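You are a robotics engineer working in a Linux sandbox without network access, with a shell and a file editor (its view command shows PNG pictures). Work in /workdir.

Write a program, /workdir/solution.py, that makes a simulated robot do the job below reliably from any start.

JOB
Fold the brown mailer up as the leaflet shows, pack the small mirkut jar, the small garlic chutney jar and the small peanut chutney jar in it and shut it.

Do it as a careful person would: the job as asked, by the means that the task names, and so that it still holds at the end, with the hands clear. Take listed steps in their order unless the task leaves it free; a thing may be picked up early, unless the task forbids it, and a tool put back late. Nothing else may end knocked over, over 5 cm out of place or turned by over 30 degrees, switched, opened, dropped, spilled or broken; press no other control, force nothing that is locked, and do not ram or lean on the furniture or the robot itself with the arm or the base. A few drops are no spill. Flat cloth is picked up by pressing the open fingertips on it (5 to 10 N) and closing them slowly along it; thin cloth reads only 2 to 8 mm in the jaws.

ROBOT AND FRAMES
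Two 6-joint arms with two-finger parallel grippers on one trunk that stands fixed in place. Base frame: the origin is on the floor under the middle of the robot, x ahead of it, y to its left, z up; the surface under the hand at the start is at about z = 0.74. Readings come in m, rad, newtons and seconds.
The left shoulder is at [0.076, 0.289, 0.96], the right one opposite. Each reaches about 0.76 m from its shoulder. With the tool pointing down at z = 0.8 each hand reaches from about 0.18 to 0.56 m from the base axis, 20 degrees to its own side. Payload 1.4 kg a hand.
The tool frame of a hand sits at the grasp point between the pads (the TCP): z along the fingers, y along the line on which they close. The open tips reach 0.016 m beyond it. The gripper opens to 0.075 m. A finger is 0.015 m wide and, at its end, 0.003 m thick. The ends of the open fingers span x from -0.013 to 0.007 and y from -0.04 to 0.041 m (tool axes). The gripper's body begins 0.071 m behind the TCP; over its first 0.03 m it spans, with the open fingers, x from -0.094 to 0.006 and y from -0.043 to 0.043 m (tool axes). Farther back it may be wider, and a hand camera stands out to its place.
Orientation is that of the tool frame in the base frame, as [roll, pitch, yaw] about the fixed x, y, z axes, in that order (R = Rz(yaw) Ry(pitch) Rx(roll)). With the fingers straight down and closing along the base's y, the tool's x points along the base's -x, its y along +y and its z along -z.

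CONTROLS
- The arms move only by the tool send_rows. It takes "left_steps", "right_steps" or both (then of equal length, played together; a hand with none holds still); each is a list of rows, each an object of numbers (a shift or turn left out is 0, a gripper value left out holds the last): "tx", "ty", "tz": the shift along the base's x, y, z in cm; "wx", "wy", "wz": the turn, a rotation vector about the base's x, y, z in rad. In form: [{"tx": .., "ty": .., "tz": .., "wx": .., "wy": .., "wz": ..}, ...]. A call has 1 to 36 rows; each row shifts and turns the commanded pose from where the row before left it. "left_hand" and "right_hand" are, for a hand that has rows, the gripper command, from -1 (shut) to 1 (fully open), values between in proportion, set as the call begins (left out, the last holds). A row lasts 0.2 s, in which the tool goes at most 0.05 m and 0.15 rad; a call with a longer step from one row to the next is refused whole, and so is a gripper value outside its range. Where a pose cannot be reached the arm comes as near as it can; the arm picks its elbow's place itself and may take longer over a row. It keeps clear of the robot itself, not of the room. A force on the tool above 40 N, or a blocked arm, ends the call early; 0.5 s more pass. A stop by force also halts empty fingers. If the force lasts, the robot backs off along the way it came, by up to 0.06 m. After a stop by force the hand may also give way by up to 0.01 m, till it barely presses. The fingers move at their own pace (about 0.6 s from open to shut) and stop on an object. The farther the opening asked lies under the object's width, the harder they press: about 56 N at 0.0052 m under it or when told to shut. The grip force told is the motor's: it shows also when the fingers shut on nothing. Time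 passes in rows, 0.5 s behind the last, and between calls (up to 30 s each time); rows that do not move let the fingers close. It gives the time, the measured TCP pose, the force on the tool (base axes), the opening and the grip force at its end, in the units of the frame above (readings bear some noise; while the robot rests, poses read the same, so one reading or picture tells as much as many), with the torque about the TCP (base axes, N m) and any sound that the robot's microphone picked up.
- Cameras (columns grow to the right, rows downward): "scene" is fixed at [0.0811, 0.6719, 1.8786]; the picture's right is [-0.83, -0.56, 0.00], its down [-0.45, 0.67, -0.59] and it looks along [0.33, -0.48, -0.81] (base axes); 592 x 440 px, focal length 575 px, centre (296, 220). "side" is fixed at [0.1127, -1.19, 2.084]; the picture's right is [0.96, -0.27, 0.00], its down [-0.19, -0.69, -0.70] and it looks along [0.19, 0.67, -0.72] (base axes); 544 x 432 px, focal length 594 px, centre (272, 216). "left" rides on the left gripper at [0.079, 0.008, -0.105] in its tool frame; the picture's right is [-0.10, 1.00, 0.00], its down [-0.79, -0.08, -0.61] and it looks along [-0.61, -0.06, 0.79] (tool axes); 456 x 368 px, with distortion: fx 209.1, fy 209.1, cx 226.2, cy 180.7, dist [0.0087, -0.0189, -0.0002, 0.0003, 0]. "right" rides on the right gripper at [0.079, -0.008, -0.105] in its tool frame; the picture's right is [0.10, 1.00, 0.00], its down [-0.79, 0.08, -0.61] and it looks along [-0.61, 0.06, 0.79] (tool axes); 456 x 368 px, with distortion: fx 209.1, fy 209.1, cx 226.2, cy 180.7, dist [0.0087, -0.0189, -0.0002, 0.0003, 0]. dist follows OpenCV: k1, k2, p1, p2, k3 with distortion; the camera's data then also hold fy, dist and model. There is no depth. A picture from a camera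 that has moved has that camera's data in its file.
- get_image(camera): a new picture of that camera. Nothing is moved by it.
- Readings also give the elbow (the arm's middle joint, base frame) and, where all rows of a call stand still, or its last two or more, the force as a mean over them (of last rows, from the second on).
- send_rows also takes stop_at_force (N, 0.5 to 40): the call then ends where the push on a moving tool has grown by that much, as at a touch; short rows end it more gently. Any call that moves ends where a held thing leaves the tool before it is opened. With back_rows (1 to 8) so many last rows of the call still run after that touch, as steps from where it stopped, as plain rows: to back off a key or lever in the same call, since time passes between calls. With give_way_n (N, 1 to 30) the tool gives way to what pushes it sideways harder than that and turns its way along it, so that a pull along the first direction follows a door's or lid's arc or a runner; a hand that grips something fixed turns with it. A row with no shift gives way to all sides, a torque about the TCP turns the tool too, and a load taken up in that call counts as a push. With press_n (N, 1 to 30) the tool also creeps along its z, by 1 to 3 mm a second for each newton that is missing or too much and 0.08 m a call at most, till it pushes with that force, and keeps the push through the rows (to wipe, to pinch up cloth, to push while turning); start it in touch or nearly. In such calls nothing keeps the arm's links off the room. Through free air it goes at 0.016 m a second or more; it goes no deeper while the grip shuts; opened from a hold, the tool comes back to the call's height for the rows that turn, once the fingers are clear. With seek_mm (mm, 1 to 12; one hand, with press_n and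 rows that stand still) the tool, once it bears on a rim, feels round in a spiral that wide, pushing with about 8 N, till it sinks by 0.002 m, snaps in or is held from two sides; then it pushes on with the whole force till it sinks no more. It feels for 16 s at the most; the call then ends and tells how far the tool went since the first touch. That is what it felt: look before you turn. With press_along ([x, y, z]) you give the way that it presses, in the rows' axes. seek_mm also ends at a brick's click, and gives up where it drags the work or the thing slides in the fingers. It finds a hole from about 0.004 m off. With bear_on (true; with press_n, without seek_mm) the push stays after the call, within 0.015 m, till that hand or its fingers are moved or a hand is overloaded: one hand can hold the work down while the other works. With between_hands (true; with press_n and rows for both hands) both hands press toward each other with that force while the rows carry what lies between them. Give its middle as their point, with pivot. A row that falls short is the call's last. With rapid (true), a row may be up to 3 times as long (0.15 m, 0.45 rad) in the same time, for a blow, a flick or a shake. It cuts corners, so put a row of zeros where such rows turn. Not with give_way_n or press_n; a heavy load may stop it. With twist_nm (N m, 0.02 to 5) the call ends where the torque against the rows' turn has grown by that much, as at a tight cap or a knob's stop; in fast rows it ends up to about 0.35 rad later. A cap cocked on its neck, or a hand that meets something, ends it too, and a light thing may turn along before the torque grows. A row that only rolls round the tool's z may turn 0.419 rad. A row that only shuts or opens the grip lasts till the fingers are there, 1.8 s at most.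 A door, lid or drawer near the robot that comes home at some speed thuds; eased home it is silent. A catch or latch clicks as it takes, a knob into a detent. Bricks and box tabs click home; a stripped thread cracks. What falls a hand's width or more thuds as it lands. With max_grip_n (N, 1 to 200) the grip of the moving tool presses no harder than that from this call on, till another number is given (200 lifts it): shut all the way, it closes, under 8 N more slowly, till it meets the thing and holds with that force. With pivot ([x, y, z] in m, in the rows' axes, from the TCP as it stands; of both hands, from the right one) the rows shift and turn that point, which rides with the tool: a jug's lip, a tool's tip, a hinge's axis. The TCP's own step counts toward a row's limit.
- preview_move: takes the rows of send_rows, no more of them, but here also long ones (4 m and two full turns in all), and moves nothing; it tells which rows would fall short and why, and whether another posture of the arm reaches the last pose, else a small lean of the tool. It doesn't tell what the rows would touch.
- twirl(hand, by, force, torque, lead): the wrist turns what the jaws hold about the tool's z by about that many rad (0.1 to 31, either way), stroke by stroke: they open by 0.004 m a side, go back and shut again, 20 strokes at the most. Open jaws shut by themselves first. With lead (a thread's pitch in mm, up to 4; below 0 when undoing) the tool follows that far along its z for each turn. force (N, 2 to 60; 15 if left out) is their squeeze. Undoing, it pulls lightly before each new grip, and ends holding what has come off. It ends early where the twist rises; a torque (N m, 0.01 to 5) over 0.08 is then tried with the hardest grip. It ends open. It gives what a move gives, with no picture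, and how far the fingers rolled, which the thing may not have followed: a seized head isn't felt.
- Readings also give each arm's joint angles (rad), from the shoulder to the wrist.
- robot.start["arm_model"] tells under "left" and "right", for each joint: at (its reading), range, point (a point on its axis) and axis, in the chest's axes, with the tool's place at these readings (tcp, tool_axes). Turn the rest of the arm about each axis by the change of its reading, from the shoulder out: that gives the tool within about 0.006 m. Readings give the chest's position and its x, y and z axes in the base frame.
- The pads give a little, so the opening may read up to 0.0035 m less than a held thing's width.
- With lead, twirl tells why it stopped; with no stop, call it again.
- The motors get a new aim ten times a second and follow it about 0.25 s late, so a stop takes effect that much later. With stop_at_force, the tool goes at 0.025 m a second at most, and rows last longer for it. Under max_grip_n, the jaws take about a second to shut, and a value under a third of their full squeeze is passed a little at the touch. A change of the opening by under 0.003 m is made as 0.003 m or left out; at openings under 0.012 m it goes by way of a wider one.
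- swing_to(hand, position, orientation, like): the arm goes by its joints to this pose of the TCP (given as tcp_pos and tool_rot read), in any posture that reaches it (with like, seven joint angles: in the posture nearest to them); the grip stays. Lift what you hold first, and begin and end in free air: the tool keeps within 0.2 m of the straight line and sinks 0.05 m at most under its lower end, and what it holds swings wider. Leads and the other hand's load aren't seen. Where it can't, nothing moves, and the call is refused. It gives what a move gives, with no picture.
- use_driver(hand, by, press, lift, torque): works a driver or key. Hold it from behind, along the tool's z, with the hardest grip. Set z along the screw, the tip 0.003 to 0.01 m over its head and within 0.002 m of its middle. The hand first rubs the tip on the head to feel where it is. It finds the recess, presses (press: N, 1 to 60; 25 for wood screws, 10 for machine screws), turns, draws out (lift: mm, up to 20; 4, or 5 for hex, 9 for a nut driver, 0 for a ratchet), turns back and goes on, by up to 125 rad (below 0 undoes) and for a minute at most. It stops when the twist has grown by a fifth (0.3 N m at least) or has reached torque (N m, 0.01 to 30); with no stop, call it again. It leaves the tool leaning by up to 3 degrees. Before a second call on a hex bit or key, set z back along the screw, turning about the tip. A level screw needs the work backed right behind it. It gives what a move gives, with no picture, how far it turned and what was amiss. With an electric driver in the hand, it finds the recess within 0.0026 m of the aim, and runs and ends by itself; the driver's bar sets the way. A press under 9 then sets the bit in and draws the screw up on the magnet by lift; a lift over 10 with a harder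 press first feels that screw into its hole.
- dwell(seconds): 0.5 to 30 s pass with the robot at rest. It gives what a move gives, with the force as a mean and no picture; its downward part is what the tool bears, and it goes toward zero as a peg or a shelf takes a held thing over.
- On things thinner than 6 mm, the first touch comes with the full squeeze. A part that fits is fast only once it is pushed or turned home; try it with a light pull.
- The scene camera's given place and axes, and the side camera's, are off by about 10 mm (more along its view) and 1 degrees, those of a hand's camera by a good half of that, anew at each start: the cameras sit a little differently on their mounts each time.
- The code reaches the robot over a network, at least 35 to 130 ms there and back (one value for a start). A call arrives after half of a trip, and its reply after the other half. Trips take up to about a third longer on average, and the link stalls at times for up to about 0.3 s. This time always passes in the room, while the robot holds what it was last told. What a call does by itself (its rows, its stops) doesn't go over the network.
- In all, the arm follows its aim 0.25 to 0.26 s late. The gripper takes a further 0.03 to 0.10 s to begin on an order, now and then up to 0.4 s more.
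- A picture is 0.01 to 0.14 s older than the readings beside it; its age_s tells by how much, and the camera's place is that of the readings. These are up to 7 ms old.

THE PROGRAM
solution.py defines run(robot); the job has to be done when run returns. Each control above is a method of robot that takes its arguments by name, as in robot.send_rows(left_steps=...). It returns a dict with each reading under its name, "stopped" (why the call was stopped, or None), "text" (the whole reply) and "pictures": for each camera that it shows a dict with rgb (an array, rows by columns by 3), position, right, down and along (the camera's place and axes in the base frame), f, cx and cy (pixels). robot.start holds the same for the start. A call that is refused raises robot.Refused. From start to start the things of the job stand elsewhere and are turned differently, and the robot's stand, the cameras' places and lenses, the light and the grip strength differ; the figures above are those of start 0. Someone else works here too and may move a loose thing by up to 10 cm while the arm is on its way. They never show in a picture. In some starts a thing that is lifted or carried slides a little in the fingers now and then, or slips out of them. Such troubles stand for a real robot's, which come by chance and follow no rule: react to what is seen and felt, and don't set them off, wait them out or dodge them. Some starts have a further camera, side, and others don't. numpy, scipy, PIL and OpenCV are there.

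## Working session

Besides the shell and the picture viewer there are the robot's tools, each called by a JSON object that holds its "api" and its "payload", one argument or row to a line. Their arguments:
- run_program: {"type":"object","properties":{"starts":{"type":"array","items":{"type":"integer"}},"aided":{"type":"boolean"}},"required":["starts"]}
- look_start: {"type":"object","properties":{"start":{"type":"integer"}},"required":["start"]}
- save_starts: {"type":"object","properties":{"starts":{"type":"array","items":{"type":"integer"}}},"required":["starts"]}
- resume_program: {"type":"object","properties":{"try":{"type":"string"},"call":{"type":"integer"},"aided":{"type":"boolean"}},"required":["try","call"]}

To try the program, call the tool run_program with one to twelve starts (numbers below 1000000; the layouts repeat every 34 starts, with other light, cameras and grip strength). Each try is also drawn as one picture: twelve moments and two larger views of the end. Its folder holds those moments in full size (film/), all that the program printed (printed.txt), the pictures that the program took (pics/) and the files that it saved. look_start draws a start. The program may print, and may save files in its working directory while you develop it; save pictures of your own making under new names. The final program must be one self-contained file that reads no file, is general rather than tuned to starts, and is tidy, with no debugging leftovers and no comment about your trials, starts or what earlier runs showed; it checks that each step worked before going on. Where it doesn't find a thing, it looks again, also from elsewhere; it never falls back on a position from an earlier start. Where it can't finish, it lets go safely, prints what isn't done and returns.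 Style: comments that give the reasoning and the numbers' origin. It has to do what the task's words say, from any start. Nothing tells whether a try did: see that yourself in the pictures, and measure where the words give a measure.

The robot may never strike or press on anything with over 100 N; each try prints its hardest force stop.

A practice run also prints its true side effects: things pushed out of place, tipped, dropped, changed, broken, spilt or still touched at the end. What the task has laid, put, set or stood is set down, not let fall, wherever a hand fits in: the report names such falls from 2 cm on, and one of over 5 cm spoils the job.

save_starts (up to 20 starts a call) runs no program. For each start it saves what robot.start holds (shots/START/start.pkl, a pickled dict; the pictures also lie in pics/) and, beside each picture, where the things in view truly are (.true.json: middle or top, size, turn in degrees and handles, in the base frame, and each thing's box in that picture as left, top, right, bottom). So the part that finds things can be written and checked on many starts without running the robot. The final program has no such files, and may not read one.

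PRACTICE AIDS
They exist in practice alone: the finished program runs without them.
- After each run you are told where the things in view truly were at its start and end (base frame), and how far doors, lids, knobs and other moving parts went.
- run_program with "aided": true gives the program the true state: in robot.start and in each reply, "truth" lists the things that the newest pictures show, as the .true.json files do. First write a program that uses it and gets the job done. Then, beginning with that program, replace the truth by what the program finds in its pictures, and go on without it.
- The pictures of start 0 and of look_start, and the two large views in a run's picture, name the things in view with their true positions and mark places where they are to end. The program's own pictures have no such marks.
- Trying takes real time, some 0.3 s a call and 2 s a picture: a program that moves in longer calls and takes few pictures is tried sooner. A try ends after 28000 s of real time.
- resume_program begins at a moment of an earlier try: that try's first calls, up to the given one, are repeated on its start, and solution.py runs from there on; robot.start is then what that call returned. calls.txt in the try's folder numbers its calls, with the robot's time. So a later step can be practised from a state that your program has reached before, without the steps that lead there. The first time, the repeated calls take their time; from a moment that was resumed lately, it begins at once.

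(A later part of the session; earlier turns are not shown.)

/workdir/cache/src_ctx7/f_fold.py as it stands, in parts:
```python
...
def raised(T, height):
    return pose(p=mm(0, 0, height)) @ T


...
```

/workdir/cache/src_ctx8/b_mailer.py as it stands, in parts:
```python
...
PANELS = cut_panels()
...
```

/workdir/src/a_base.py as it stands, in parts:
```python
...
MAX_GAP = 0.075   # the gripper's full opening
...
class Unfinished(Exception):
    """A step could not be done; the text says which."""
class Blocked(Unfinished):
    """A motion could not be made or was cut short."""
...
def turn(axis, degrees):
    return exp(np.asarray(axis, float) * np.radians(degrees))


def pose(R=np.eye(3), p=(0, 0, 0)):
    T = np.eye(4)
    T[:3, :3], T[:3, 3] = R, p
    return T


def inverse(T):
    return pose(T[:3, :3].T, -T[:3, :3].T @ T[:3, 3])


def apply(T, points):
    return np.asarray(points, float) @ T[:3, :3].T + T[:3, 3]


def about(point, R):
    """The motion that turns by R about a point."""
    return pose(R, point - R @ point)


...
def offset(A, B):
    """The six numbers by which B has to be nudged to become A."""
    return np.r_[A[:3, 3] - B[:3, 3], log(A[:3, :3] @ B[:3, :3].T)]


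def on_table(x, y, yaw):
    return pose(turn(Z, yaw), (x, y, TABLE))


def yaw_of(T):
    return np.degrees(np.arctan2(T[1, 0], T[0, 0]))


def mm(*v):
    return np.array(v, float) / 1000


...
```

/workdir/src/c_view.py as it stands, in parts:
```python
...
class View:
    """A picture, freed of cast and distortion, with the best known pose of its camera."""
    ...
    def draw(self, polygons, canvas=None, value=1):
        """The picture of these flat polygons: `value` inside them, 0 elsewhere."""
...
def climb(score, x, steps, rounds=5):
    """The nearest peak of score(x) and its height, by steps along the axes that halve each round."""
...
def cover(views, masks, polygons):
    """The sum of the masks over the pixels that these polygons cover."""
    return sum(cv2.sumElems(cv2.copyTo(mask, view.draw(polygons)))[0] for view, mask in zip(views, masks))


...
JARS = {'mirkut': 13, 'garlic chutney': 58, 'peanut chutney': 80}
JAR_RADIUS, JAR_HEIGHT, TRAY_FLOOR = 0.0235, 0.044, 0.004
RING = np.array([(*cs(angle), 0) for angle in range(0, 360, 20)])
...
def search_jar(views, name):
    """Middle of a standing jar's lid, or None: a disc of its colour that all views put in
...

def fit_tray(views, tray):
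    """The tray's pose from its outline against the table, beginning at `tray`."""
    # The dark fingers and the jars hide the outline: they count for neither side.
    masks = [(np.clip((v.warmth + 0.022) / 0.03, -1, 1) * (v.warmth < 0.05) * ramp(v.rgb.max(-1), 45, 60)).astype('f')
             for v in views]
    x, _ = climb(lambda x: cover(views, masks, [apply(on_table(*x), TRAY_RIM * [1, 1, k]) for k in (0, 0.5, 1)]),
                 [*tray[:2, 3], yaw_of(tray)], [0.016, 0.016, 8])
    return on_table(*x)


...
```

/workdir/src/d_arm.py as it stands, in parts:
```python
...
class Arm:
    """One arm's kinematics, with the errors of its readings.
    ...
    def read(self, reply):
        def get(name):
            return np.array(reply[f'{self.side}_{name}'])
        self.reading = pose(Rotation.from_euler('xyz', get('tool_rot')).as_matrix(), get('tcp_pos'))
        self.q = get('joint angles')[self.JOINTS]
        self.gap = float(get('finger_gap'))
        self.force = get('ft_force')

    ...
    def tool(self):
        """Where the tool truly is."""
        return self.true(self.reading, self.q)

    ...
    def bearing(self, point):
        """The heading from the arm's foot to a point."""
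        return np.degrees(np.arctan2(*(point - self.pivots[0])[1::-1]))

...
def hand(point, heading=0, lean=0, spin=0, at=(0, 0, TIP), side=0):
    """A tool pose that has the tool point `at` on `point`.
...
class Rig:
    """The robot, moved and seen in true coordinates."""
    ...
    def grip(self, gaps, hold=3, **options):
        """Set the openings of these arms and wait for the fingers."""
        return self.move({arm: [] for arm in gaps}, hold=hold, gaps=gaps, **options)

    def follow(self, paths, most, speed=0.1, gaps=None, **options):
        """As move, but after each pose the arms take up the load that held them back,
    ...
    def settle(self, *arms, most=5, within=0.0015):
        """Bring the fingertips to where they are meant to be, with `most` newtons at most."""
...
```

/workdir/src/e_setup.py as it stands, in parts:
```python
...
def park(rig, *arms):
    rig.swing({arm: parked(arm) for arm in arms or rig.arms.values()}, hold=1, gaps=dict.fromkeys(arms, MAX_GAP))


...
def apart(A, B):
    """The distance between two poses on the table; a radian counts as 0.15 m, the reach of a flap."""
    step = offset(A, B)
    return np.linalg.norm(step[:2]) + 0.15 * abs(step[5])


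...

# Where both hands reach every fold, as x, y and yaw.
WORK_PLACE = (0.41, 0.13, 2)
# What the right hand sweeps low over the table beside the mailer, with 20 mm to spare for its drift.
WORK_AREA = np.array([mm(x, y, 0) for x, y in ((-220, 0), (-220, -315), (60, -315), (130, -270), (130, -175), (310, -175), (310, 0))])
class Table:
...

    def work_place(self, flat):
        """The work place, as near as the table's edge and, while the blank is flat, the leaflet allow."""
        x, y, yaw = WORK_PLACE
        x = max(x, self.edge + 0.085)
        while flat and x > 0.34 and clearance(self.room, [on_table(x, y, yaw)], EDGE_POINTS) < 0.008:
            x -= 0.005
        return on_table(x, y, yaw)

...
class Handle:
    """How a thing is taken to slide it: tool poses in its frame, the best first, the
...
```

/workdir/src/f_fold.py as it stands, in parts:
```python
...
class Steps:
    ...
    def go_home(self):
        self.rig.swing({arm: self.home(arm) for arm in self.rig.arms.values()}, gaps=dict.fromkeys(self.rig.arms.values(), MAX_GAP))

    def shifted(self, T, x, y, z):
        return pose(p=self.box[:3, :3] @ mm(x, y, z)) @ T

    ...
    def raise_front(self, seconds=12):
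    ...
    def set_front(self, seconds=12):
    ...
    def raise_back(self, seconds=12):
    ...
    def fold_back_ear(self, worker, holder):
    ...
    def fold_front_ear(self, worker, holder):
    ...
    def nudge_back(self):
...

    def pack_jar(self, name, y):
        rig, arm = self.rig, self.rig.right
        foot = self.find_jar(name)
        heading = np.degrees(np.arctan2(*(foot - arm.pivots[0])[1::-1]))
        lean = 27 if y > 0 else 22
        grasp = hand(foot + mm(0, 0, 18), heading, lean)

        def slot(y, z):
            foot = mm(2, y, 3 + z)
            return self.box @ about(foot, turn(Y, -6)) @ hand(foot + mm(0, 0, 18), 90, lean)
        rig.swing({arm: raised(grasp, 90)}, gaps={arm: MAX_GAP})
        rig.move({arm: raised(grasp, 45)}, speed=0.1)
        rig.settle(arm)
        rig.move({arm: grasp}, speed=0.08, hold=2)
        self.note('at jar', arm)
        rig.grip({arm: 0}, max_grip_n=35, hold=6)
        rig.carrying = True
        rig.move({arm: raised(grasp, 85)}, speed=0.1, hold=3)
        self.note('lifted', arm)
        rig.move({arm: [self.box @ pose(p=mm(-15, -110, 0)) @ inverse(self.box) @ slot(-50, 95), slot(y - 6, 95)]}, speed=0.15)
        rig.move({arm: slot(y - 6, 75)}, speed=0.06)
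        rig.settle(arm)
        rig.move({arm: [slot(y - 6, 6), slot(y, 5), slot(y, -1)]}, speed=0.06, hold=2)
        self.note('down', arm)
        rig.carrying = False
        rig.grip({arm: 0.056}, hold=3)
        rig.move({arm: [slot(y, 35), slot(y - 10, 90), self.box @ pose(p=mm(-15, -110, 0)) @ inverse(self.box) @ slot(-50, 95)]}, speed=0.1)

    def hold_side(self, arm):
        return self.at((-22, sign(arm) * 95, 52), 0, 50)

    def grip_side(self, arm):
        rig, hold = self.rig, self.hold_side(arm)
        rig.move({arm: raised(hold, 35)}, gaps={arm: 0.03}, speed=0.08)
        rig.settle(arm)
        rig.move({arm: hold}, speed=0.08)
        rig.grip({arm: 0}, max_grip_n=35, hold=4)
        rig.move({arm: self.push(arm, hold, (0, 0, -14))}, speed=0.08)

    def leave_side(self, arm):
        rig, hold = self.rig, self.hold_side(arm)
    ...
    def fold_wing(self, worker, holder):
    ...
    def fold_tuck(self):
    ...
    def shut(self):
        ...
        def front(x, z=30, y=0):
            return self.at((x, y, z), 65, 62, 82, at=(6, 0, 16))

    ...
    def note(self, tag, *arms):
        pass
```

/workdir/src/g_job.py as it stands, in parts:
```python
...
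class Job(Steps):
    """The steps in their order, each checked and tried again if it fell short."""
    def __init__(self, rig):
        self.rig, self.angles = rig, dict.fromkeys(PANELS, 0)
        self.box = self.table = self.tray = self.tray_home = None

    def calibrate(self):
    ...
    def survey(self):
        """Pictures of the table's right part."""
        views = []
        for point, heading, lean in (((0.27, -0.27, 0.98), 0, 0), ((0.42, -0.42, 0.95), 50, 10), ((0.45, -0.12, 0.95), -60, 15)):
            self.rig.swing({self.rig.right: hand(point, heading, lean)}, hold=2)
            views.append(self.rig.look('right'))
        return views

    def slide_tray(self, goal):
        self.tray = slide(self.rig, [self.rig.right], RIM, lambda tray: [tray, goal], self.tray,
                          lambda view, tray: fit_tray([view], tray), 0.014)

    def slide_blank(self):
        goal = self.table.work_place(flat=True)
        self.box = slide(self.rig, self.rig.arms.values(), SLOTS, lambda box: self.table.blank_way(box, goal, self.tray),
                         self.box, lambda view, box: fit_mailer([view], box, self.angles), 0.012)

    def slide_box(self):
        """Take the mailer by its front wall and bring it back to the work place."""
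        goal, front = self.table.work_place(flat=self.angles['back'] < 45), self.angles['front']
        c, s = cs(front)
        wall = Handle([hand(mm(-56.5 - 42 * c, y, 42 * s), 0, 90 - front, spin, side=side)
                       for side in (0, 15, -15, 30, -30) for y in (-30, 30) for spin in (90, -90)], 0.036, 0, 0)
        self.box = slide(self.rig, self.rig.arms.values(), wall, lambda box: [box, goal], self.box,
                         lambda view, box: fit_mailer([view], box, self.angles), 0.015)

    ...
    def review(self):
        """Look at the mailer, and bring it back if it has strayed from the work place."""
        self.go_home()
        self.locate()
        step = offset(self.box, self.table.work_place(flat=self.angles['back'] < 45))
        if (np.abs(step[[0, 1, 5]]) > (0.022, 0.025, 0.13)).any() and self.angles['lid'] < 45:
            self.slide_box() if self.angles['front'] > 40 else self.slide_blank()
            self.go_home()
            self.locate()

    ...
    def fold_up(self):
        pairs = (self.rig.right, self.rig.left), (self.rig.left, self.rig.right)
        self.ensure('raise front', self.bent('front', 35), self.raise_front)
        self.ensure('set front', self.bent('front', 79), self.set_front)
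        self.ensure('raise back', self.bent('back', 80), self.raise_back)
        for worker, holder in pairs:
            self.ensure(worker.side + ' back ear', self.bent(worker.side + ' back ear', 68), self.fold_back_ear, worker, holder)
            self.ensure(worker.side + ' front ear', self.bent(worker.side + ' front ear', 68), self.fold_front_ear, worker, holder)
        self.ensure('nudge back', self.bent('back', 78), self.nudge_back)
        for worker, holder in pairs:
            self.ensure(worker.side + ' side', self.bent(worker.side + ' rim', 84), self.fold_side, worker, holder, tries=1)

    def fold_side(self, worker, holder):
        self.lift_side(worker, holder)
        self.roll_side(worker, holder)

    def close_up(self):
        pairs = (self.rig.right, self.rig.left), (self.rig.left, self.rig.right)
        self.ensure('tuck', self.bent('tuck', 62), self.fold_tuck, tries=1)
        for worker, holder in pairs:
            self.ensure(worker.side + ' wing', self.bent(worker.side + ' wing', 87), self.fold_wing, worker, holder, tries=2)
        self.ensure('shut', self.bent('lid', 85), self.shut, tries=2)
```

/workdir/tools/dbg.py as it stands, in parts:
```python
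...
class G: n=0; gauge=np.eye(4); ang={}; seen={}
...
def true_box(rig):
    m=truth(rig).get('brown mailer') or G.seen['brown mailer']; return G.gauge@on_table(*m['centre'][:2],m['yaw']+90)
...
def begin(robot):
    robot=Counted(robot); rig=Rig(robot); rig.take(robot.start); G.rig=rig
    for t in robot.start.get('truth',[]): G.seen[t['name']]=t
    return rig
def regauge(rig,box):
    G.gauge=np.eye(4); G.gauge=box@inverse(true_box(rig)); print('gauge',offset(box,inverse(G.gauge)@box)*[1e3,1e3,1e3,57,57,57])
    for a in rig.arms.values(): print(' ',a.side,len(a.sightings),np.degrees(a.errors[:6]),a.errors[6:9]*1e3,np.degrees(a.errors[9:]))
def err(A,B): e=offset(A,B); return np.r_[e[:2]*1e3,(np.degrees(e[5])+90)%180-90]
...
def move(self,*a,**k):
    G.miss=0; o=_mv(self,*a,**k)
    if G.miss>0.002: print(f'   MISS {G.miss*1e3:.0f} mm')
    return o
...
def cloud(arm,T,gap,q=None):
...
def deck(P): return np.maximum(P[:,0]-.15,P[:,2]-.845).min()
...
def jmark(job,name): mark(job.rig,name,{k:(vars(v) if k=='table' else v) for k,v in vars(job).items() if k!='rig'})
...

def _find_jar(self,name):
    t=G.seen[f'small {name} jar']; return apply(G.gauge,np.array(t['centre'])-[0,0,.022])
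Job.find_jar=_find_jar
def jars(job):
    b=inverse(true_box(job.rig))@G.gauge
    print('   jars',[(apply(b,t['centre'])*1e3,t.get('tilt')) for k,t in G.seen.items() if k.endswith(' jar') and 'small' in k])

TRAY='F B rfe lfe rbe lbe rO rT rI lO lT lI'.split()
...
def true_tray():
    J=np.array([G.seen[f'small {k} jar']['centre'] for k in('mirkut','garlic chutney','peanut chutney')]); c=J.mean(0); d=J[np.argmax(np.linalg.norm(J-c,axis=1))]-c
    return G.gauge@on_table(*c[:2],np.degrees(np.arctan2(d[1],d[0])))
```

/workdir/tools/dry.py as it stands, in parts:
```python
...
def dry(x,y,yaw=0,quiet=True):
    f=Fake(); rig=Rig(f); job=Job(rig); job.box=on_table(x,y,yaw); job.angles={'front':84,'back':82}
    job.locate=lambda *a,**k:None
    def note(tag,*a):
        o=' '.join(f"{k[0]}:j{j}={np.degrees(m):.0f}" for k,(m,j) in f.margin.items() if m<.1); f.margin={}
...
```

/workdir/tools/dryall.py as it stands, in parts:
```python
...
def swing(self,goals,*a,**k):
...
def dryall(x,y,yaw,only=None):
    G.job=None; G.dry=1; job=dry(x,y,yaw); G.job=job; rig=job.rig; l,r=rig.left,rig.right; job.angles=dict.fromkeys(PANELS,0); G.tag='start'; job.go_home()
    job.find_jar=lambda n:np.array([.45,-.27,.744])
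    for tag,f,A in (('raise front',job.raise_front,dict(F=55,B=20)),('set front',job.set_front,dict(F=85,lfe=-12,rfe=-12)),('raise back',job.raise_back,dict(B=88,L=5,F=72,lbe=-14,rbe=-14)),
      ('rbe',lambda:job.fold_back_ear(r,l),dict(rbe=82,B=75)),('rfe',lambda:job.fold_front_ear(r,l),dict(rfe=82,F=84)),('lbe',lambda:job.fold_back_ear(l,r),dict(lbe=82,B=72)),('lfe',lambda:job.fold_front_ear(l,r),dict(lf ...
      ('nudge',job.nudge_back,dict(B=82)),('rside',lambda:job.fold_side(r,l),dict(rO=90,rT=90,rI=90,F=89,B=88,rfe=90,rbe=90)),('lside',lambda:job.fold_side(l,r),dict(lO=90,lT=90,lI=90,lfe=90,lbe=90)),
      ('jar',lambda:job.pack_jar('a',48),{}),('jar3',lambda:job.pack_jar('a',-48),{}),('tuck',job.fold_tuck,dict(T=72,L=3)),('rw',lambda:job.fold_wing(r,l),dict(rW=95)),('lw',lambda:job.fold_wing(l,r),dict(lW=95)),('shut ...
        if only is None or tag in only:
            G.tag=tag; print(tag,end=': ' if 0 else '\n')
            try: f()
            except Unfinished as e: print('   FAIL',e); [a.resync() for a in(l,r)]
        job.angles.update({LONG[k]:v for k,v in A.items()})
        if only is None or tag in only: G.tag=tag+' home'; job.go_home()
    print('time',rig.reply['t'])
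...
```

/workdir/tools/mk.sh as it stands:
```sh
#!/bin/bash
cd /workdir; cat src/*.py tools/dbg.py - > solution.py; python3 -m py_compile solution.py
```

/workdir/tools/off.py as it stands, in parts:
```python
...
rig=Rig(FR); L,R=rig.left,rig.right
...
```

```bash
cd /workdir; cat > tools/window.py <<'E'
"per-step reach windows (worst miss mm / deck mm)"
exec(open('/workdir/tools/dry.py').read())
import sys,io,contextlib,multiprocessing as mp
G.check=False; G.dry=1
_p=Rig.play
def play(self,plans,gaps,options):
    for a,pl in plans.items():
        for c,q in pl[::-5]: G.dk=min(G.dk,deck(cloud(a,c,.03,q)))
    return _p(self,plans,gaps,options)
Rig.play=play
_c2=Arm.command_for
def cf(self,T,q):
    o=_c2(self,T,q)
    if sys._getframe(1).f_code.co_name=='move': G.mm=max(G.mm,o[2])
    return o
Arm.command_for=cf
STEPS=[('front',lambda j,l,r:j.raise_front(),{}),('setF',lambda j,l,r:j.set_front(),dict(front=55)),('back',lambda j,l,r:j.raise_back(),dict(back=20)),('rbe',lambda j,l,r:j.fold_back_ear(r,l),{}),('rfe',lambda j,l,r:j.fold_front_ear(r,l),dict(front=75)),
('lbe',lambda j,l,r:j.fold_back_ear(l,r),{}),('lfe',lambda j,l,r:j.fold_front_ear(l,r),dict(front=82)),('nudge',lambda j,l,r:j.nudge_back(),{}),('rside',lambda j,l,r:j.fold_side(r,l),{}),('lside',lambda j,l,r:j.fold_side(l,r),{}),
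('jar',lambda j,l,r:j.pack_jar('a',48),{}),('tuck',lambda j,l,r:j.fold_tuck(),{}),('rw',lambda j,l,r:j.fold_wing(r,l),{}),('lw',lambda j,l,r:j.fold_wing(l,r),{}),('shut',lambda j,l,r:j.shut(),dict(lid=3,tuck=72))]
def one(b):
    o=''
    for tag,f,A in STEPS:
        with contextlib.redirect_stdout(io.StringIO()):
            G.mm=0; G.dk=1; job=dry(*b); job.angles=dict.fromkeys(PANELS,0)|A; job.find_jar=lambda n:np.array([.45,-.27,.744])
            try: job.go_home(); f(job,job.rig.left,job.rig.right)
            except Unfinished: G.mm=.099
        o+=((f'm{G.mm*1e3:.0f}' if G.mm>.002 else '')+(f'd{G.dk*1e3:.0f}' if G.dk<.005 else '') or '.').rjust(8)
    return f'{b[0]:.3f} {b[1]:.2f} {b[2]:3.0f}'+o
B=eval(sys.argv[1])
print(' '*14+''.join(t[0].rjust(8) for t in STEPS))
with mp.Pool(2) as p: print('\n'.join(p.map(one,B)))
E
time python3 tools/window.py "[(x,.13,2) for x in(.345,.37,.39,.415,.43,.445,.46)]+[(.415,y,2) for y in(.04,.07,.10,.15,.17)]+[(.415,.12,a) for a in(-12,-5,10,18)]+[(.435,.10,4),(.45,.08,4),(.345,.10,10),(.345,.16,-5)]"
```

```text
                 front    setF    back     rbe     rfe     lbe     lfe   nudge   rside   lside     jar    tuck      rw      lw    shut
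0.345 0.13   2       .       .       .       .       .       .       .       .     d-5    d-34       .      m6    d-51    d-30    d-22
0.370 0.13   2       .       .       .       .       .       .       .       .       .    d-14       .      m3    d-37     d-9      d1
0.390 0.13   2       .       .       .       .       .       .       .       .       .      d3       .       .    d-19       .       .
0.415 0.13   2       .       .       .       .       .       .       .       .       .       .       .       .      d4       .       .
0.430 0.13   2       .       .     m10       .       .       .       .       .       .       .      m5       .       .       .       .
0.445 0.13   2       .       .     m20       .      m8       .       .       .       .       .     m11       .       .       .       .
0.460 0.13   2      m4       .     m99       .     m15       .       .      m3       .       .     m17       .       .       .       .
0.415 0.04   2       .       .       .       .       .       .       .       .       .       .       .      m8       .       .       .
0.415 0.07   2       .       .       .       .       .       .       .       .       .       .       .      m5       .       .       .
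0.415 0.10   2       .       .       .       .       .       .       .       .       .       .       .       .       .       .       .
0.415 0.15   2       .       .      m5       .       .       .       .      m5       .       .      m9       .      d2       .       .
0.415 0.17   2       .       .     m12       .      m9       .       .     m12       .       .     m18       .     d-0       .       .
0.415 0.12 -12       .       .     m99       .     m11      m9       .     m99       .       .       .      m9       .       .    m4d3
0.415 0.12  -5       .       .     m99       .       .       .       .     m11       .       .       .       .       .       .       .
0.415 0.12  10       .       .       .       .       .       .       .       .       .       .       .       .     d-3       .       .
0.415 0.12  18       .       .       .     m12      m8       .       .       .       .       .       .     m11     d-6       .       .
0.435 0.10   4       .       .       .       .       .       .       .       .       .       .       .       .       .       .       .
0.450 0.08   4       .       .      m8       .       .       .       .       .       .       .       .       .       .       .       .
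0.345 0.10  10       .       .       .       .       .       .       .       .     d-0    d-38       .     m10    d-50    d-22     d-6
0.345 0.16  -5      d1       .     m99       .     m17       .       .     m99     d-8    d-29       .     m99  m6d-45    d-37    d-37
real	2m38.804s
user	4m27.367s
sys	0m3.934s
```

```bash
cd /workdir
python3 - <<'E'
s=open('src/c_view.py').read()
s=s.replace('''def fit_tray(views, tray):''','''def fit_jar(views, name, top):
    """Middle of a standing jar's lid near `top`, or None if its colour isn't there."""
    masks = [2 * view.lid(JARS[name]) - 1 for view in views]

    def lid(x):  # 9 mm deep
        return [np.r_[x, top[2] - depth] + JAR_RADIUS * RING for depth in (0, 0.0045, 0.009)]
    x, score = climb(lambda x: cover(views, masks, lid(x)), top[:2], [0.012, 0.012])
    return np.r_[x, top[2]] if score > 0.2 * sum(view.draw(lid(x)).sum() for view in views) > 0 else None


def fit_tray(views, tray):''')
open('src/c_view.py','w').write(s)

s=open('src/e_setup.py').read()
s=s.replace('''# Where both hands reach every fold, as x, y and yaw.
WORK_PLACE = (0.41, 0.13, 2)
''','''# Where both hands reach the folds, as x, y and yaw: the best place, and the least and the most
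# that will do. Up to the ears the mailer may lie nearer; later the arms would meet the deck.
EARLY = (0.41, 0.12, 4), (0.335, 0.07, -2), (0.432, 0.145, 13)
LATE = (0.42, 0.12, 3), (0.403, 0.07, -4), (0.438, 0.148, 10)
''')
s=s.replace('''    def work_place(self, flat):
        """The work place, as near as the table's edge and, while the blank is flat, the leaflet allow."""
        x, y, yaw = WORK_PLACE
        x = max(x, self.edge + 0.085)
        while flat and x > 0.34 and''','''    def work_place(self, window):
        """The window's best place, as near as the table's edge and, for the flat blank, the leaflet allow."""
        x, y, yaw = window[0]
        x = max(x, self.edge + 0.085)
        while window is EARLY and x > 0.345 and''')
open('src/e_setup.py','w').write(s)

s=open('src/f_fold.py').read()
a=s.index('    def pack_jar('); b=s.index('    def hold_side(')
s=s[:a]+'''    def pack_jar(self, name, y):
        rig, arm, lean = self.rig, self.rig.right, 27 if y > 0 else 22
        top = self.find_jar(name)
        for _ in range(4):  # look again from close by until the jar has stayed where it was
            grasp = hand(top - mm(0, 0, 26), arm.bearing(top), lean)
            rig.swing({arm: raised(grasp, 110)}, gaps={arm: 0.07})
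            rig.move({arm: raised(grasp, 48)}, speed=0.1)
            rig.settle(arm)
            seen = fit_jar([rig.look(arm.side)], name, top)
            if seen is not None and np.linalg.norm(seen - top) < 0.02:
                break
            rig.move({arm: raised(grasp, 110)})
            top = self.find_jar(name)
        else:
            return
        self.note_jar(name, seen)
        grasp = pose(p=seen - top) @ grasp

        def slot(y, z):
            foot = mm(2, y, 3 + z)
            return self.box @ about(foot, turn(Y, -6)) @ hand(foot + mm(0, 0, 18), 90, lean)
        rig.move({arm: [raised(grasp, 40), grasp]}, speed=0.08, hold=1)
        self.note('at jar', arm)
        rig.grip({arm: 0}, max_grip_n=35, hold=6)
        outside = self.shifted(slot(-50, 95), -15, -110, 0)
        rig.carrying = True
        held = rig.follow({arm: [raised(grasp, 12), raised(grasp, 85)]}, 4) and arm.gap > 0.035
        self.note('lifted', arm)
        held = held and rig.move({arm: [outside, slot(y - 6, 95)]}) and rig.move({arm: slot(y - 6, 75)}, speed=0.06, hold=1)
        if held:
            rig.settle(arm)
            rig.move({arm: [slot(y - 6, 6), slot(y, 5), slot(y, -1)]}, speed=0.06, hold=2)
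            self.note('down', arm)
        rig.carrying, arm.load = False, np.zeros(3)
        if not held:
            raise Blocked('the jar has slipped')
        rig.grip({arm: 0.056}, hold=3)
        rig.move({arm: [slot(y, 35), slot(y - 10, 90), outside]}, speed=0.1)

    def note_jar(self, name, seen):
        pass

'''+s[b:]
open('src/f_fold.py','w').write(s)

s=open('src/g_job.py').read()
s=s.replace("self.box = self.table = self.tray = self.tray_home = None","self.box = self.table = self.tray = self.tray_home = None\n        self.window = EARLY")
s=s.replace("self.table.work_place(flat=True)","self.table.work_place(EARLY)").replace("self.table.work_place(flat=self.angles['back'] < 45), self.angles","self.table.work_place(self.window), self.angles")
s=s.replace('''        step = offset(self.box, self.table.work_place(flat=self.angles['back'] < 45))
        if (np.abs(step[[0, 1, 5]]) > (0.022, 0.025, 0.13)).any() and self.angles['lid'] < 45:
''','''        self.recentre()

    def recentre(self):
        place, (_, least, most) = np.r_[self.box[:2, 3], yaw_of(self.box)], self.window
        if ((place < least) | (place > most)).any() and self.angles['lid'] < 45:
            G.tag = 'recentre'
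''')
s=s.replace('''        for worker, holder in pairs:
            self.ensure(worker.side + ' side\'''','''        self.window = LATE
        self.recentre()
        for worker, holder in pairs:
            self.ensure(worker.side + ' side\'''')
s=s.replace('''    def close_up(self):''','''    def find_jar(self, name):
        """Middle of a jar's lid: from over the tray or, failing that, from all round."""
        arm = self.rig.right
        middle = self.tray[:3, 3]
        self.rig.swing({arm: hand(middle + mm(0, 0, 190), arm.bearing(middle), 12, at=mm(-40, 0, 16))}, hold=2, gaps={arm: MAX_GAP})
        top = search_jar([self.rig.look(arm.side)], name)
        top = search_jar(self.survey(), name) if top is None else top
        if top is None:
            raise Unfinished(f'the {name} jar is not to be seen')
        return top

    def packed(self, name, y):
        top = fit_jar([self.rig.look(side) for side in self.rig.arms], name, apply(self.box, mm(2, y, 47)))
        return top is not None and (np.abs(apply(inverse(self.box), top)[:2]) < (0.04, 0.07)).all()

    def pack(self):
        for name, y in zip(JARS, (48, 0, -48)):
            self.ensure(name, lambda: self.packed(name, y), self.pack_jar, name, y)

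    def close_up(self):''')
s+='''    def tidy(self):
        if apart(self.tray, self.tray_home) > 0.025:
            self.slide_tray(self.tray_home)
        park(self.rig)


'''
open('src/g_job.py','w').write(s)

s=open('tools/dbg.py').read()
a=s.index('def _find_jar'); b=s.index('def jars(job)')
s=s[:a]+'''def _nj(self,name,seen):
    if f'small {name} jar' in G.seen: print('   jar err',(seen-apply(G.gauge,np.array(G.seen[f'small {name} jar']['centre'])+[0,0,.022]))*1e3)
Job.note_jar=_nj
_jc=Job.calibrate
def _jc2(self):
    o=_jc(self); print('cal',[(len(a.sightings),round(float(a.worst)*1e3,1)) for a in self.rig.arms.values()]); regauge(self.rig,self.box); G.views=o; return o
Job.calibrate=_jc2
_ft,_fm=fit_tray,fit_mailer
def fit_tray(views,T):
    T=_ft(views,T); print('   tray',T[:2,3]*1e3,round(yaw_of(T)),'err',err(T,true_tray())); return T
def fit_mailer(views,T,A):
    T=_fm(views,T,A); print('   mailer',T[:2,3]*1e3,round(yaw_of(T)),'err',err(T,true_box(G.rig))); return T
_look=Rig.look
def look(self,camera):
    picture=self.robot.get_image(camera=camera)
    if 'truth' in picture:
        self.reply['truth']=picture['truth']
        for t in picture['truth']: G.seen[t['name']]=t
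    picture=picture['pictures'][camera]
    v=View(picture,self.fixed[camera] if camera in self.fixed else self.arms[camera].tool@self.arms[camera].mount)
    G.looks=getattr(G,'looks',0)+1; pickle.dump((picture,v.T,dict(G.seen),G.gauge),open(f'look_{G.looks:03d}_{camera}.pkl','wb')); return v
Rig.look=look
_ens=Job.ensure
def ensure(self,what,*a,**k):
    jmark(self,what.replace(' ','_')); return _ens(self,what,*a,**k)
Job.ensure=ensure
def whole(job,parts=('make_room','review','fold_up','pack','close_up','tidy')):
    import traceback
    try:
        for p in parts:
            getattr(job,p)()
            if p=='make_room': cv2.imwrite('free.png',(job.table.free*255).astype('u1').T[::-1,::-1])
            if p in('pack','close_up'): jars(job); G.hide=TRAY
        print('DONE')
    except Exception as e:
        traceback.print_exc(file=open('tb.txt','w')); print('FAILED',repr(e),traceback.extract_tb(e.__traceback__)[-1][1:3])
    print(' '*1500); print(G.last[-1] if getattr(G,'last',0) else '')
'''+s[b:]
s=s.replace("print(' '*1500); print(G.last[-1] if getattr(G,'last',0) else '')","print('\\n'*1900)")
open('tools/dbg.py','w').write(s)
E
sed -i "s/job.find_jar=lambda n:np.array(\[.45,-.27,.744\])/job.find_jar=lambda n:np.array([.45,-.27,.788]); rig_=job.rig; rig_.look=lambda c:None; rig_.robot.held=.003; globals()['fit_jar']=lambda v,n,t:t/" tools/dryall.py tools/window.py
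sed -i "s/lambda:job.pack_jar('a',48)/lambda:(setattr(rig.robot,'held',.043),job.pack_jar('a',48))/; s/('tuck',job.fold_tuck/('tuck',lambda:(setattr(rig.robot,'held',.003),job.fold_tuck())/" tools/dryall.py
python3 tools/dryall.py .42 .12 3 jar,jar3 | uniq
cat > /tmp/t4.py <<'E'
exec(open('/workdir/tools/dry.py').read())
G.dry=1
job=dry(.40,.15,8); job.angles=dict.fromkeys(PANELS,0)|dict(front=85,back=85); job.window=LATE
class T:
    def work_place(s,w): return on_table(*w[0])
job.table=T(); job.rig.look=lambda c:None; fit_mailer=lambda v,b,a:b; job.go_home(); say=lambda *a,**k:None
_ch=Handle.choose
def ch(s,arms,way):
    o=_ch(s,arms,way); print(o and (o[0].side,[g is o[1] for g in s.grips].index(True))); return o
Handle.choose=ch
job.slide_box(); print(job.box[:2,3])
job.tray=on_table(.5,-.3,10); fit_tray=lambda v,t:t; job.slide_tray(on_table(.45,-.33,30)); search_jar=lambda *a:1; job.find_jar('a')
for x,y in((.33,-.3),(.55,-.25),(.58,-.35),(.45,-.2)): job.tray=on_table(x,y,0); job.find_jar('a')
E
python3 /tmp/t4.py; tools/mk.sh <<'E' && echo built
def run(robot):
    whole(Job(begin(robot)))
E
```

```text
jar
jar3
time 49.400000000000006
('left', 1)
[0.4 0.1]
('right', 0)
built
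```

{"api": "run_program", "payload": {
  "starts": [32,15,13],
  "aided": true
}}

```text
start 32: the program ran to its end; ended at 552 s after 321 calls; force stops 0; side effects: gift tray was pushed out of place; picture: runs/071_start32/film.png
truly, at the start (base frame, m): brown mailer middle [0.41, 0.222, 0.741], turned -115.0 degrees; small mirkut jar middle [0.397, -0.243, 0.766], turned 5.0 degrees; brown mailer inside top [0.413, 0.22, 0.743], turned -115.0 degrees; small garlic chutney jar middle [0.417, -0.163, 0.766], turned 5.0 degrees; small peanut chutney jar middle [0.438, -0.084, 0.766], turned 5.0 degrees; brown mailer right outer wall middle [0.353, 0.103, 0.741], turned to -0.0 degrees (shut 90.0, open 0.0); brown mailer right front ear middle [0.278, 0.152, 0.741], turned to -0.0 degrees (shut 90.0, open 0.0); brown mailer front wall middle [0.329, 0.261, 0.741], turned to 0.0 degrees (shut 90.0, open 0.0); brown mailer right wall top middle [0.337, 0.07, 0.741], turned to 0.0 degrees (shut 90.0, open 0.0); jar tray middle [0.417, -0.163, 0.747], turned 75.0 degrees; brown mailer right back ear middle [0.438, 0.076, 0.741], turned to 0.0 degrees (shut 90.0, open 0.0); brown mailer right inner wall middle [0.321, 0.037, 0.741], turned to 0.0 degrees (shut 90.0, open 0.0); brown mailer back wall middle [0.491, 0.183, 0.741], turned to -0.0 degrees (shut 90.0, open 0.0); brown mailer left front ear middle [0.381, 0.369, 0.741], turned to -0.0 degrees (shut 90.0, open 0.0); brown mailer left outer wall middle [0.466, 0.341, 0.741], turned to -0.0 degrees (shut 90.0, open 0.0); brown mailer right lid wing middle [0.523, 0.044, 0.741], turned to 0.0 degrees (shut 90.0, open 0.0)
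truly, at the end (base frame, m): brown mailer middle [0.422, 0.124, 0.741], turned -85.0 degrees; small mirkut jar middle [0.491, -0.306, 0.766], turned -14.0 degrees; brown mailer inside top [0.426, 0.124, 0.743], turned -85.0 degrees; small garlic chutney jar middle [0.536, -0.238, 0.766], turned -14.0 degrees; small peanut chutney jar middle [0.582, -0.169, 0.766], turned -14.0 degrees; brown mailer right inner wall middle [0.433, 0.007, 0.813], turned to 52.3 degrees (shut 90.0, open 0.0); brown mailer right wall top middle [0.436, -0.021, 0.793], turned to 50.1 degrees (shut 90.0, open 0.0); brown mailer right front ear middle [0.397, 0.023, 0.775], turned to 84.0 degrees (shut 90.0, open 0.0); brown mailer right lid wing middle [0.504, 0.019, 0.863], turned to -0.9 degrees (shut 90.0, open 0.0); brown mailer left front ear middle [0.379, 0.218, 0.775], turned to 82.1 degrees (shut 90.0, open 0.0); brown mailer left lid wing middle [0.483, 0.242, 0.863], turned to -0.2 degrees (shut 90.0, open 0.0); brown mailer right outer wall middle [0.434, 0.002, 0.765], turned to 45.1 degrees (shut 90.0, open 0.0); brown mailer right back ear middle [0.467, 0.03, 0.777], turned to 84.0 degrees (shut 90.0, open 0.0); brown mailer front wall middle [0.364, 0.118, 0.775], turned to 85.5 degrees (shut 90.0, open 0.0); brown mailer left back ear middle [0.449, 0.224, 0.777], turned to 83.0 degrees (shut 90.0, open 0.0); brown mailer tuck flap middle [0.501, 0.131, 0.947], turned to 0.4 degrees (shut 90.0, open 0.0)
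truly, parts that move: brown mailer right outer wall turns from 90 (shut) to 0 (open) degrees: -0 at the start, -0.6 to 90.4 on the way, 45.1 at the end; brown mailer right front ear turns from 90 (shut) to 0 (open) degrees: -0 at the start, -24.9 to 144.4 on the way, 84 at the end; brown mailer front wall turns from 90 (shut) to 0 (open) degrees: 0 at the start, -0.6 to 145.5 on the way, 85.5 at the end; brown mailer right wall top turns from 90 (shut) to 0 (open) degrees: 0 at the start, 0 to 93.2 on the way, 50.1 at the end; brown mailer right back ear turns from 90 (shut) to 0 (open) degrees: 0 at the start, -25.3 to 145.2 on the way, 84 at the end; brown mailer right inner wall turns from 90 (shut) to 0 (open) degrees: 0 at the start, 0 to 98.2 on the way, 52.3 at the end; brown mailer back wall turns from 90 (shut) to 0 (open) degrees: -0 at the start, -0 to 146.9 on the way, 82.4 at the end; brown mailer left front ear turns from 90 (shut) to 0 (open) degrees: -0 at the start, -24.9 to 144 on the way, 82.1 at the end
 lag[ 1.4 -1.9  5.1][-0. -0. -0.] E[1.4 0.3 1.9] g2.1
[543] drag: (421,124,1) y4 t0 F=86 B=82 rfe=84 lfe=82 rbe=84 lbe=83 rO=45 rT=50 rI=52 L=2
    l tip[-58.1 -28.4  36.4] lag[ 0.  -0.7  5.4][-0. -0. -1.] E[0.7 0.4 2.2] g2.1
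   mailer [419.  119.5] 6 err [ 0.3 -0.2  1.3]
[548] slid: (422,124,0) y5 t0 F=86 B=82 rfe=84 lfe=82 rbe=84 lbe~83 rO=45 rT=50 rI=52 L=2
    l tip[-71.1 -24.2 164.3] lag[10.5 -4.  12.5][-1. -2. -1.] E[ 1.  -0.5  4.3] g36.1
[551] LOCATE recentre: (422,124,0) y5 t0 F=86 B~82 rfe=84 lfe=82 rbe=84 lbe=83 rO=45 rT=50 rI=52 L~2
FAILED Unfinished('right side') (1639, 'ensure')

start 15: the program ran to its end; ended at 941 s after 601 calls; force stops 0; side effects: none; picture: runs/071_start15/film.png
truly, at the start (base frame, m): brown mailer middle [0.464, 0.346, 0.741], turned -73.0 degrees; small mirkut jar middle [0.604, -0.235, 0.766], turned 35.0 degrees; brown mailer inside top [0.468, 0.347, 0.743], turned -73.0 degrees; small garlic chutney jar middle [0.583, -0.156, 0.766], turned 35.0 degrees; small peanut chutney jar middle [0.563, -0.076, 0.766], turned 35.0 degrees; rice tin middle [0.415, -0.535, 0.762], turned -90.0 degrees; brown mailer right front ear middle [0.414, 0.205, 0.741], turned to -0.0 degrees (shut 90.0, open 0.0); brown mailer front wall middle [0.378, 0.32, 0.741], turned to 0.0 degrees (shut 90.0, open 0.0); top lunch tin middle [0.555, -0.535, 0.762], turned -90.0 degrees; brown mailer right outer wall middle [0.502, 0.22, 0.741], turned to -0.0 degrees (shut 90.0, open 0.0); brown mailer right wall top middle [0.513, 0.184, 0.741], turned to 0.0 degrees (shut 90.0, open 0.0); brown mailer left front ear middle [0.345, 0.435, 0.741], turned to -0.0 degrees (shut 90.0, open 0.0); brown mailer right inner wall middle [0.524, 0.15, 0.741], turned to 0.0 degrees (shut 90.0, open 0.0); brown mailer right back ear middle [0.584, 0.257, 0.741], turned to 0.0 degrees (shut 90.0, open 0.0); brown mailer left outer wall middle [0.426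, 0.472, 0.741], turned to -0.0 degrees (shut 90.0, open 0.0); brown mailer back wall middle [0.551, 0.372, 0.741], turned to -0.0 degrees (shut 90.0, open 0.0)
truly, at the end (base frame, m): brown mailer middle [0.431, 0.127, 0.741], turned -89.0 degrees; small mirkut jar middle [0.429, 0.177, 0.765], turned 59.0 degrees; brown mailer inside top [0.435, 0.127, 0.743], turned -89.0 degrees; small garlic chutney jar middle [0.429, 0.126, 0.765], turned 60.0 degrees; small peanut chutney jar middle [0.43, 0.079, 0.765], turned 56.0 degrees; rice tin middle [0.415, -0.535, 0.762], turned -90.0 degrees; brown mailer left wall top middle [0.429, 0.222, 0.808], turned to 90.7 degrees (shut 90.0, open 0.0); brown mailer left front ear middle [0.397, 0.221, 0.774], turned to 89.5 degrees (shut 90.0, open 0.0); brown mailer left outer wall middle [0.429, 0.225, 0.775], turned to 89.6 degrees (shut 90.0, open 0.0); brown mailer left inner wall middle [0.429, 0.218, 0.775], turned to 88.6 degrees (shut 90.0, open 0.0); brown mailer left lid wing middle [0.431, 0.211, 0.782], turned to 96.7 degrees (shut 90.0, open 0.0); top lunch tin middle [0.555, -0.535, 0.762], turned -90.0 degrees; brown mailer left back ear middle [0.46, 0.222, 0.773], turned to 89.5 degrees (shut 90.0, open 0.0); brown mailer front wall middle [0.374, 0.126, 0.775], turned to 89.2 degrees (shut 90.0, open 0.0); brown mailer tuck flap middle [0.377, 0.126, 0.774], turned to 88.4 degrees (shut 90.0, open 0.0); brown mailer lid middle [0.431, 0.127, 0.806], turned to 91.3 degrees (shut 90.0, open 0.0)
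truly, parts that move: brown mailer right front ear turns from 90 (shut) to 0 (open) degrees: -0 at the start, -26.1 to 144.2 on the way, 89.5 at the end; brown mailer front wall turns from 90 (shut) to 0 (open) degrees: 0 at the start, -0.3 to 146 on the way, 89.2 at the end; brown mailer right outer wall turns from 90 (shut) to 0 (open) degrees: -0 at the start, -0 to 90.6 on the way, 89.6 at the end; brown mailer right wall top turns from 90 (shut) to 0 (open) degrees: 0 at the start, 0 to 89.1 on the way, 87.8 at the end; brown mailer left front ear turns from 90 (shut) to 0 (open) degrees: -0 at the start, -26.1 to 144.8 on the way, 89.5 at the end; brown mailer right inner wall turns from 90 (shut) to 0 (open) degrees: 0 at the start, 0 to 110.3 on the way, 91.5 at the end; brown mailer right back ear turns from 90 (shut) to 0 (open) degrees: 0 at the start, -26.6 to 142.6 on the way, 89.5 at the end; brown mailer left outer wall turns from 90 (shut) to 0 (open) degrees: -0 at the start, -0.9 to 90.3 on the way, 89.6 at the end
,127,0) y1 t0 L=91 rW=96 lW~97 T=88
    r tip[  82.5 -296.6    6. ] lag[-3.2 -1.5  0.2][-1.  1.  0.] E[ 0.1  0.9 -0.7] g2.5
[930] drag: (431,127,0) y1 t0 L=91 rW=96 lW~97 T=88
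    r tip[  88.5 -291.7    5.9] lag[-2.8 -1.6  0.4][-1.  0.  0.] E[-0.2  0.7 -0.7] g2.5
[931] drag: (431,127,0) y1 t0 L=91 rW=96 lW~97 T=88
    r tip[  93.4 -289.5    6.6] lag[-0.5  1.1 -0.4][-1.  0.  1.] E[ 0.1  1.2 -1.1] g2.5
   tray [ 578.7 -154.7] 104 err [ 153.8 -279.    14.3]
[937] slid: (431,127,0) y1 t0 L=91 rW=96 lW~97 T~88
    r tip[  89.1 -290.9  139.9] lag[4.5 2.1 6.5][ 0. -1.  0.] E[0.3 0.2 1.5] g26.6
DONE

start 13: the program ran to its end; ended at 47 s after 26 calls; force stops 0; side effects: none; picture: runs/071_start13/film.png
truly, at the start (base frame, m): brown mailer middle [0.353, 0.22, 0.741], turned -26.0 degrees; small mirkut jar middle [0.263, -0.163, 0.766], turned -83.0 degrees; brown mailer inside top [0.354, 0.223, 0.743], turned -26.0 degrees; small garlic chutney jar middle [0.343, -0.182, 0.766], turned -83.0 degrees; small peanut chutney jar middle [0.423, -0.2, 0.766], turned -83.0 degrees; rice tin middle [0.315, -0.585, 0.762], turned -90.0 degrees; top lunch tin middle [0.455, -0.585, 0.762], turned -90.0 degrees; brown mailer front wall middle [0.313, 0.14, 0.741], turned to 0.0 degrees (shut 90.0, open 0.0); brown mailer left front ear middle [0.206, 0.194, 0.741], turned to -0.0 degrees (shut 90.0, open 0.0); brown mailer right front ear middle [0.421, 0.087, 0.741], turned to -0.0 degrees (shut 90.0, open 0.0); brown mailer left outer wall middle [0.234, 0.279, 0.741], turned to -0.0 degrees (shut 90.0, open 0.0); brown mailer left wall top middle [0.201, 0.295, 0.741], turned to -0.0 degrees (shut 90.0, open 0.0); brown mailer right outer wall middle [0.471, 0.161, 0.741], turned to -0.0 degrees (shut 90.0, open 0.0); brown mailer back wall middle [0.393, 0.301, 0.741], turned to -0.0 degrees (shut 90.0, open 0.0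); brown mailer left inner wall middle [0.169, 0.311, 0.741], turned to -0.0 degrees (shut 90.0, open 0.0); brown mailer left back ear middle [0.284, 0.353, 0.741], turned to 0.0 degrees (shut 90.0, open 0.0)
truly, at the end (base frame, m): brown mailer middle [0.353, 0.22, 0.741], turned -26.0 degrees; small mirkut jar middle [0.263, -0.163, 0.766], turned -83.0 degrees; brown mailer inside top [0.354, 0.223, 0.743], turned -26.0 degrees; small garlic chutney jar middle [0.343, -0.182, 0.766], turned -83.0 degrees; small peanut chutney jar middle [0.423, -0.2, 0.766], turned -83.0 degrees; brown mailer left front ear middle [0.206, 0.194, 0.741], turned to -0.0 degrees (shut 90.0, open 0.0); brown mailer front wall middle [0.313, 0.14, 0.741], turned to 0.0 degrees (shut 90.0, open 0.0); brown mailer left outer wall middle [0.234, 0.279, 0.741], turned to -0.0 degrees (shut 90.0, open 0.0); brown mailer left wall top middle [0.201, 0.295, 0.741], turned to -0.0 degrees (shut 90.0, open 0.0); brown mailer left inner wall middle [0.169, 0.311, 0.741], turned to -0.0 degrees (shut 90.0, open 0.0); brown mailer left lid wing middle [0.332, 0.429, 0.741], turned to 0.0 degrees (shut 90.0, open 0.0); brown mailer left back ear middle [0.284, 0.353, 0.741], turned to 0.0 degrees (shut 90.0, open 0.0); brown mailer right front ear middle [0.421, 0.087, 0.741], turned to -0.0 degrees (shut 90.0, open 0.0); brown mailer lid middle [0.432, 0.38, 0.741], turned to -0.0 degrees (shut 90.0, open 0.0); brown mailer back wall middle [0.393, 0.301, 0.741], turned to -0.0 degrees (shut 90.0, open 0.0); brown mailer tuck flap middle [0.47, 0.456, 0.741], turned to -0.0 degrees (shut 90.0, open 0.0)
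truly, parts that move: brown mailer front wall turns from 90 (shut) to 0 (open) degrees: 0 at the start, 0 to 0 on the way, 0 at the end; brown mailer left front ear turns from 90 (shut) to 0 (open) degrees: -0 at the start, -0 to -0 on the way, -0 at the end; brown mailer right front ear turns from 90 (shut) to 0 (open) degrees: -0 at the start, -0 to -0 on the way, -0 at the end; brown mailer left outer wall turns from 90 (shut) to 0 (open) degrees: -0 at the start, -0 to -0 on the way, -0 at the end; brown mailer left wall top turns from 90 (shut) to 0 (open) degrees: -0 at the start, -0 to -0 on the way, -0 at the end; brown mailer right outer wall turns from 90 (shut) to 0 (open) degrees: -0 at the start, -0 to -0 on the way, -0 at the end; brown mailer back wall turns from 90 (shut) to 0 (open) degrees: -0 at the start, -0 to -0 on the way, -0 at the end; brown mailer left inner wall turns from 90 (shut) to 0 (open) degrees: -0 at the start, -0 to -0 on the way, -0 at the end
   extra {'right hand out of reach, approached as far as the arm can': "row 10 (row 10: the arm would meet the robot's body; short by 0.004 m and 0.07 rad)"}
FAILED Blocked('a hand was stopped: out of reach') (799, 'play')
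```

```bash
cd /workdir; for s in 15; do grep -E "LOCATE|STOP|BLOCKED|extra|MISS|CLOSE|DECK|LOW|err|cal|gauge|jars|FAILED" runs/071_start$s/printed.txt | grep -v "==" | sed 's/rO=9. rT=.. rI=.. lO=9. lT=.. lI=..//' | cut -c1-170; done
```

```text
cal [(6, 1.4), (6, 2.8)]
gauge [-1.9 -4.7  0.   0.   0.  -0.8]
   tray [ 578.7 -156.7] 104 err [4.6 5.4 0.8]
   tray [ 577.7 -172.7] 104 err [  3.6 -10.6   0.8]
   tray [ 518.7 -261.7] 47 err [-11.1 -11.9   0.5]
   mailer [462.1 340.3] 16 err [-0.  -1.   0.2]
   mailer [411.5 137. ] 10 err [ 1.3 -3.   0.6]
   mailer [410.5 143. ] 11 err [0.3 3.  1.6]
   mailer [411. 124.] 8 err [-0.9 -0.  -0. ]
   mailer [411. 125.] 8 err [-0.9  1.  -0.3]
   mailer [412.5 122.5] 7 err [-0.4  0.5 -0.2]
cal [(6, 1.5), (6, 2.2)]
gauge [-4.5 -2.9  0.   0.   0.  -0.8]
[216] LOCATE : (418,126,0) y8 t0 
[256] LOCATE raise front: (438,125,20) y5 t19 F=46 B~19
   mailer [478.5  96.4] 4 err [ 45.  -25.5  -0.2]
   mailer [464.  122.9] 4 err [32.5  2.  -0.4]
   mailer [464.  105.9] 3 err [ 32.5 -15.   -0.9]
   mailer [426. 109.] -1 err [18.6 -7.2 -0.2]
   mailer [427.  83.] 1 err [ 19.6 -33.2   1.8]
   mailer [427.5  84. ] 1 err [ 20.1 -32.2   2.2]
   mailer [425.5  67.5] -2 err [ 22.1 -46.8  -0.2]
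[311] LOCATE recentre: (408,117,17) y-1 t17 F=36 B~17
[341] LOCATE set front: (408,117,18) y-1 t18 F=87 B~18 rfe=-11 lfe=-11
   LOW body 9 mm
   MISS 6 mm
[386] LOCATE raise back: (393,121,1) y3 t0 F=84 B~87 rfe=-11 lfe=-11 rbe~-12 lbe=-12
[419] LOCATE right back ear: (393,121,0) y3 t0 F=84 B~73 rfe=-11 lfe=-11 rbe=82 lbe~-12
[450] LOCATE right front ear: (391,118,1) y3 t0 F=87 B~73 rfe=82 lfe=-11 rbe=82 lbe~-12
[483] LOCATE left back ear: (391,118,0) y3 t0 F=87 B~73 rfe=82 lfe=-11 rbe=82 lbe=85
[515] LOCATE left front ear: (389,120,1) y3 t0 F=87 B~73 rfe=82 lfe=83 rbe=82 lbe=85
[534] LOCATE nudge back: (383,121,1) y5 t0 F=87 B~88 rfe=82 lfe=83 rbe=82 lbe=85
   mailer [377.4 120.7] 4 err [-1.   2.  -0.1]
   mailer [419. 119.] 3 err [0.6 3.9 1.1]
[557] LOCATE recentre: (423,118,0) y3 t0 F=87 B~85 rfe=82 lfe=83 rbe=82 lbe=85
   extra {'stopped in row 3 (right hand)': 'the held thing left the tool; the commanded pose is now the measured one'}
   STOP stopped in row 3 (right hand): the held thing left the tool; the commanded pose is now the measured one
   extra {'heard': 'click, click'}
[616] LOCATE right side: (425,118,0) y3 t0 F~88 B~88 rfe=90 lfe=83 rbe=90 lbe=85 rO=90 rT=88 rI=92
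   extra {'stopped in row 6 (left hand)': 'the held thing left the tool; the commanded pose is now the measured one'}
   STOP stopped in row 6 (left hand): the held thing left the tool; the commanded pose is now the measured one
   extra {'stopped in row 1 (left hand)': 'the held thing left the tool; the commanded pose is now the measured one'}
   STOP stopped in row 1 (left hand): the held thing left the tool; the commanded pose is now the measured one
   extra {'heard': 'click, click'}
[665] LOCATE left side: (429,121,0) y1 t0 F~89 B~89 rfe=90 lfe=90 rbe~90 lbe~90 
   jar err [-4.4 -1.   0. ]
[695] LOCATE mirkut: (429,121,0) y1 t0 F~89 B~89 rfe=90 lfe=90 rbe~90 lbe~90 
   jar err [-2.1  0.9  0. ]
[727] LOCATE garlic chutney: (429,121,0) y1 t0 F~89 B~89 rfe=90 lfe=90 rbe~90 lbe~90 
   jar err [-1.7 -0.6  0. ]
[758] LOCATE peanut chutney: (428,121,0) y1 t0 F~89 B~89 rfe=90 lfe=90 rbe~90 lbe~90 
   jars [(array([ 0.9, 51. , 25. ]), 0), (array([ 0.,  0., 25.]), 0), (array([  0.2, -47. ,  25. ]), 0)]
[791] LOCATE tuck: (432,125,0) y1 t0 T=76
[830] LOCATE right wing: (431,125,0) y1 t0 rW=96 T=73
[869] LOCATE left wing: (429,126,0) y1 t0 rW=96 lW=97 T=68
[908] LOCATE shut: (431,127,0) y1 t0 L=91 rW=96 lW=97 T~88
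   jars [(array([-1.1, 50. , 25. ]), 0), (array([-2., -1., 25.]), 0), (array([ -1.8, -48. ,  25. ]), 0)]
   tray [ 518.7 -259.7] 47 err [  93.8 -384.   -42.7]
   tray [ 578.7 -154.7] 104 err [ 153.8 -279.    14.3]
```

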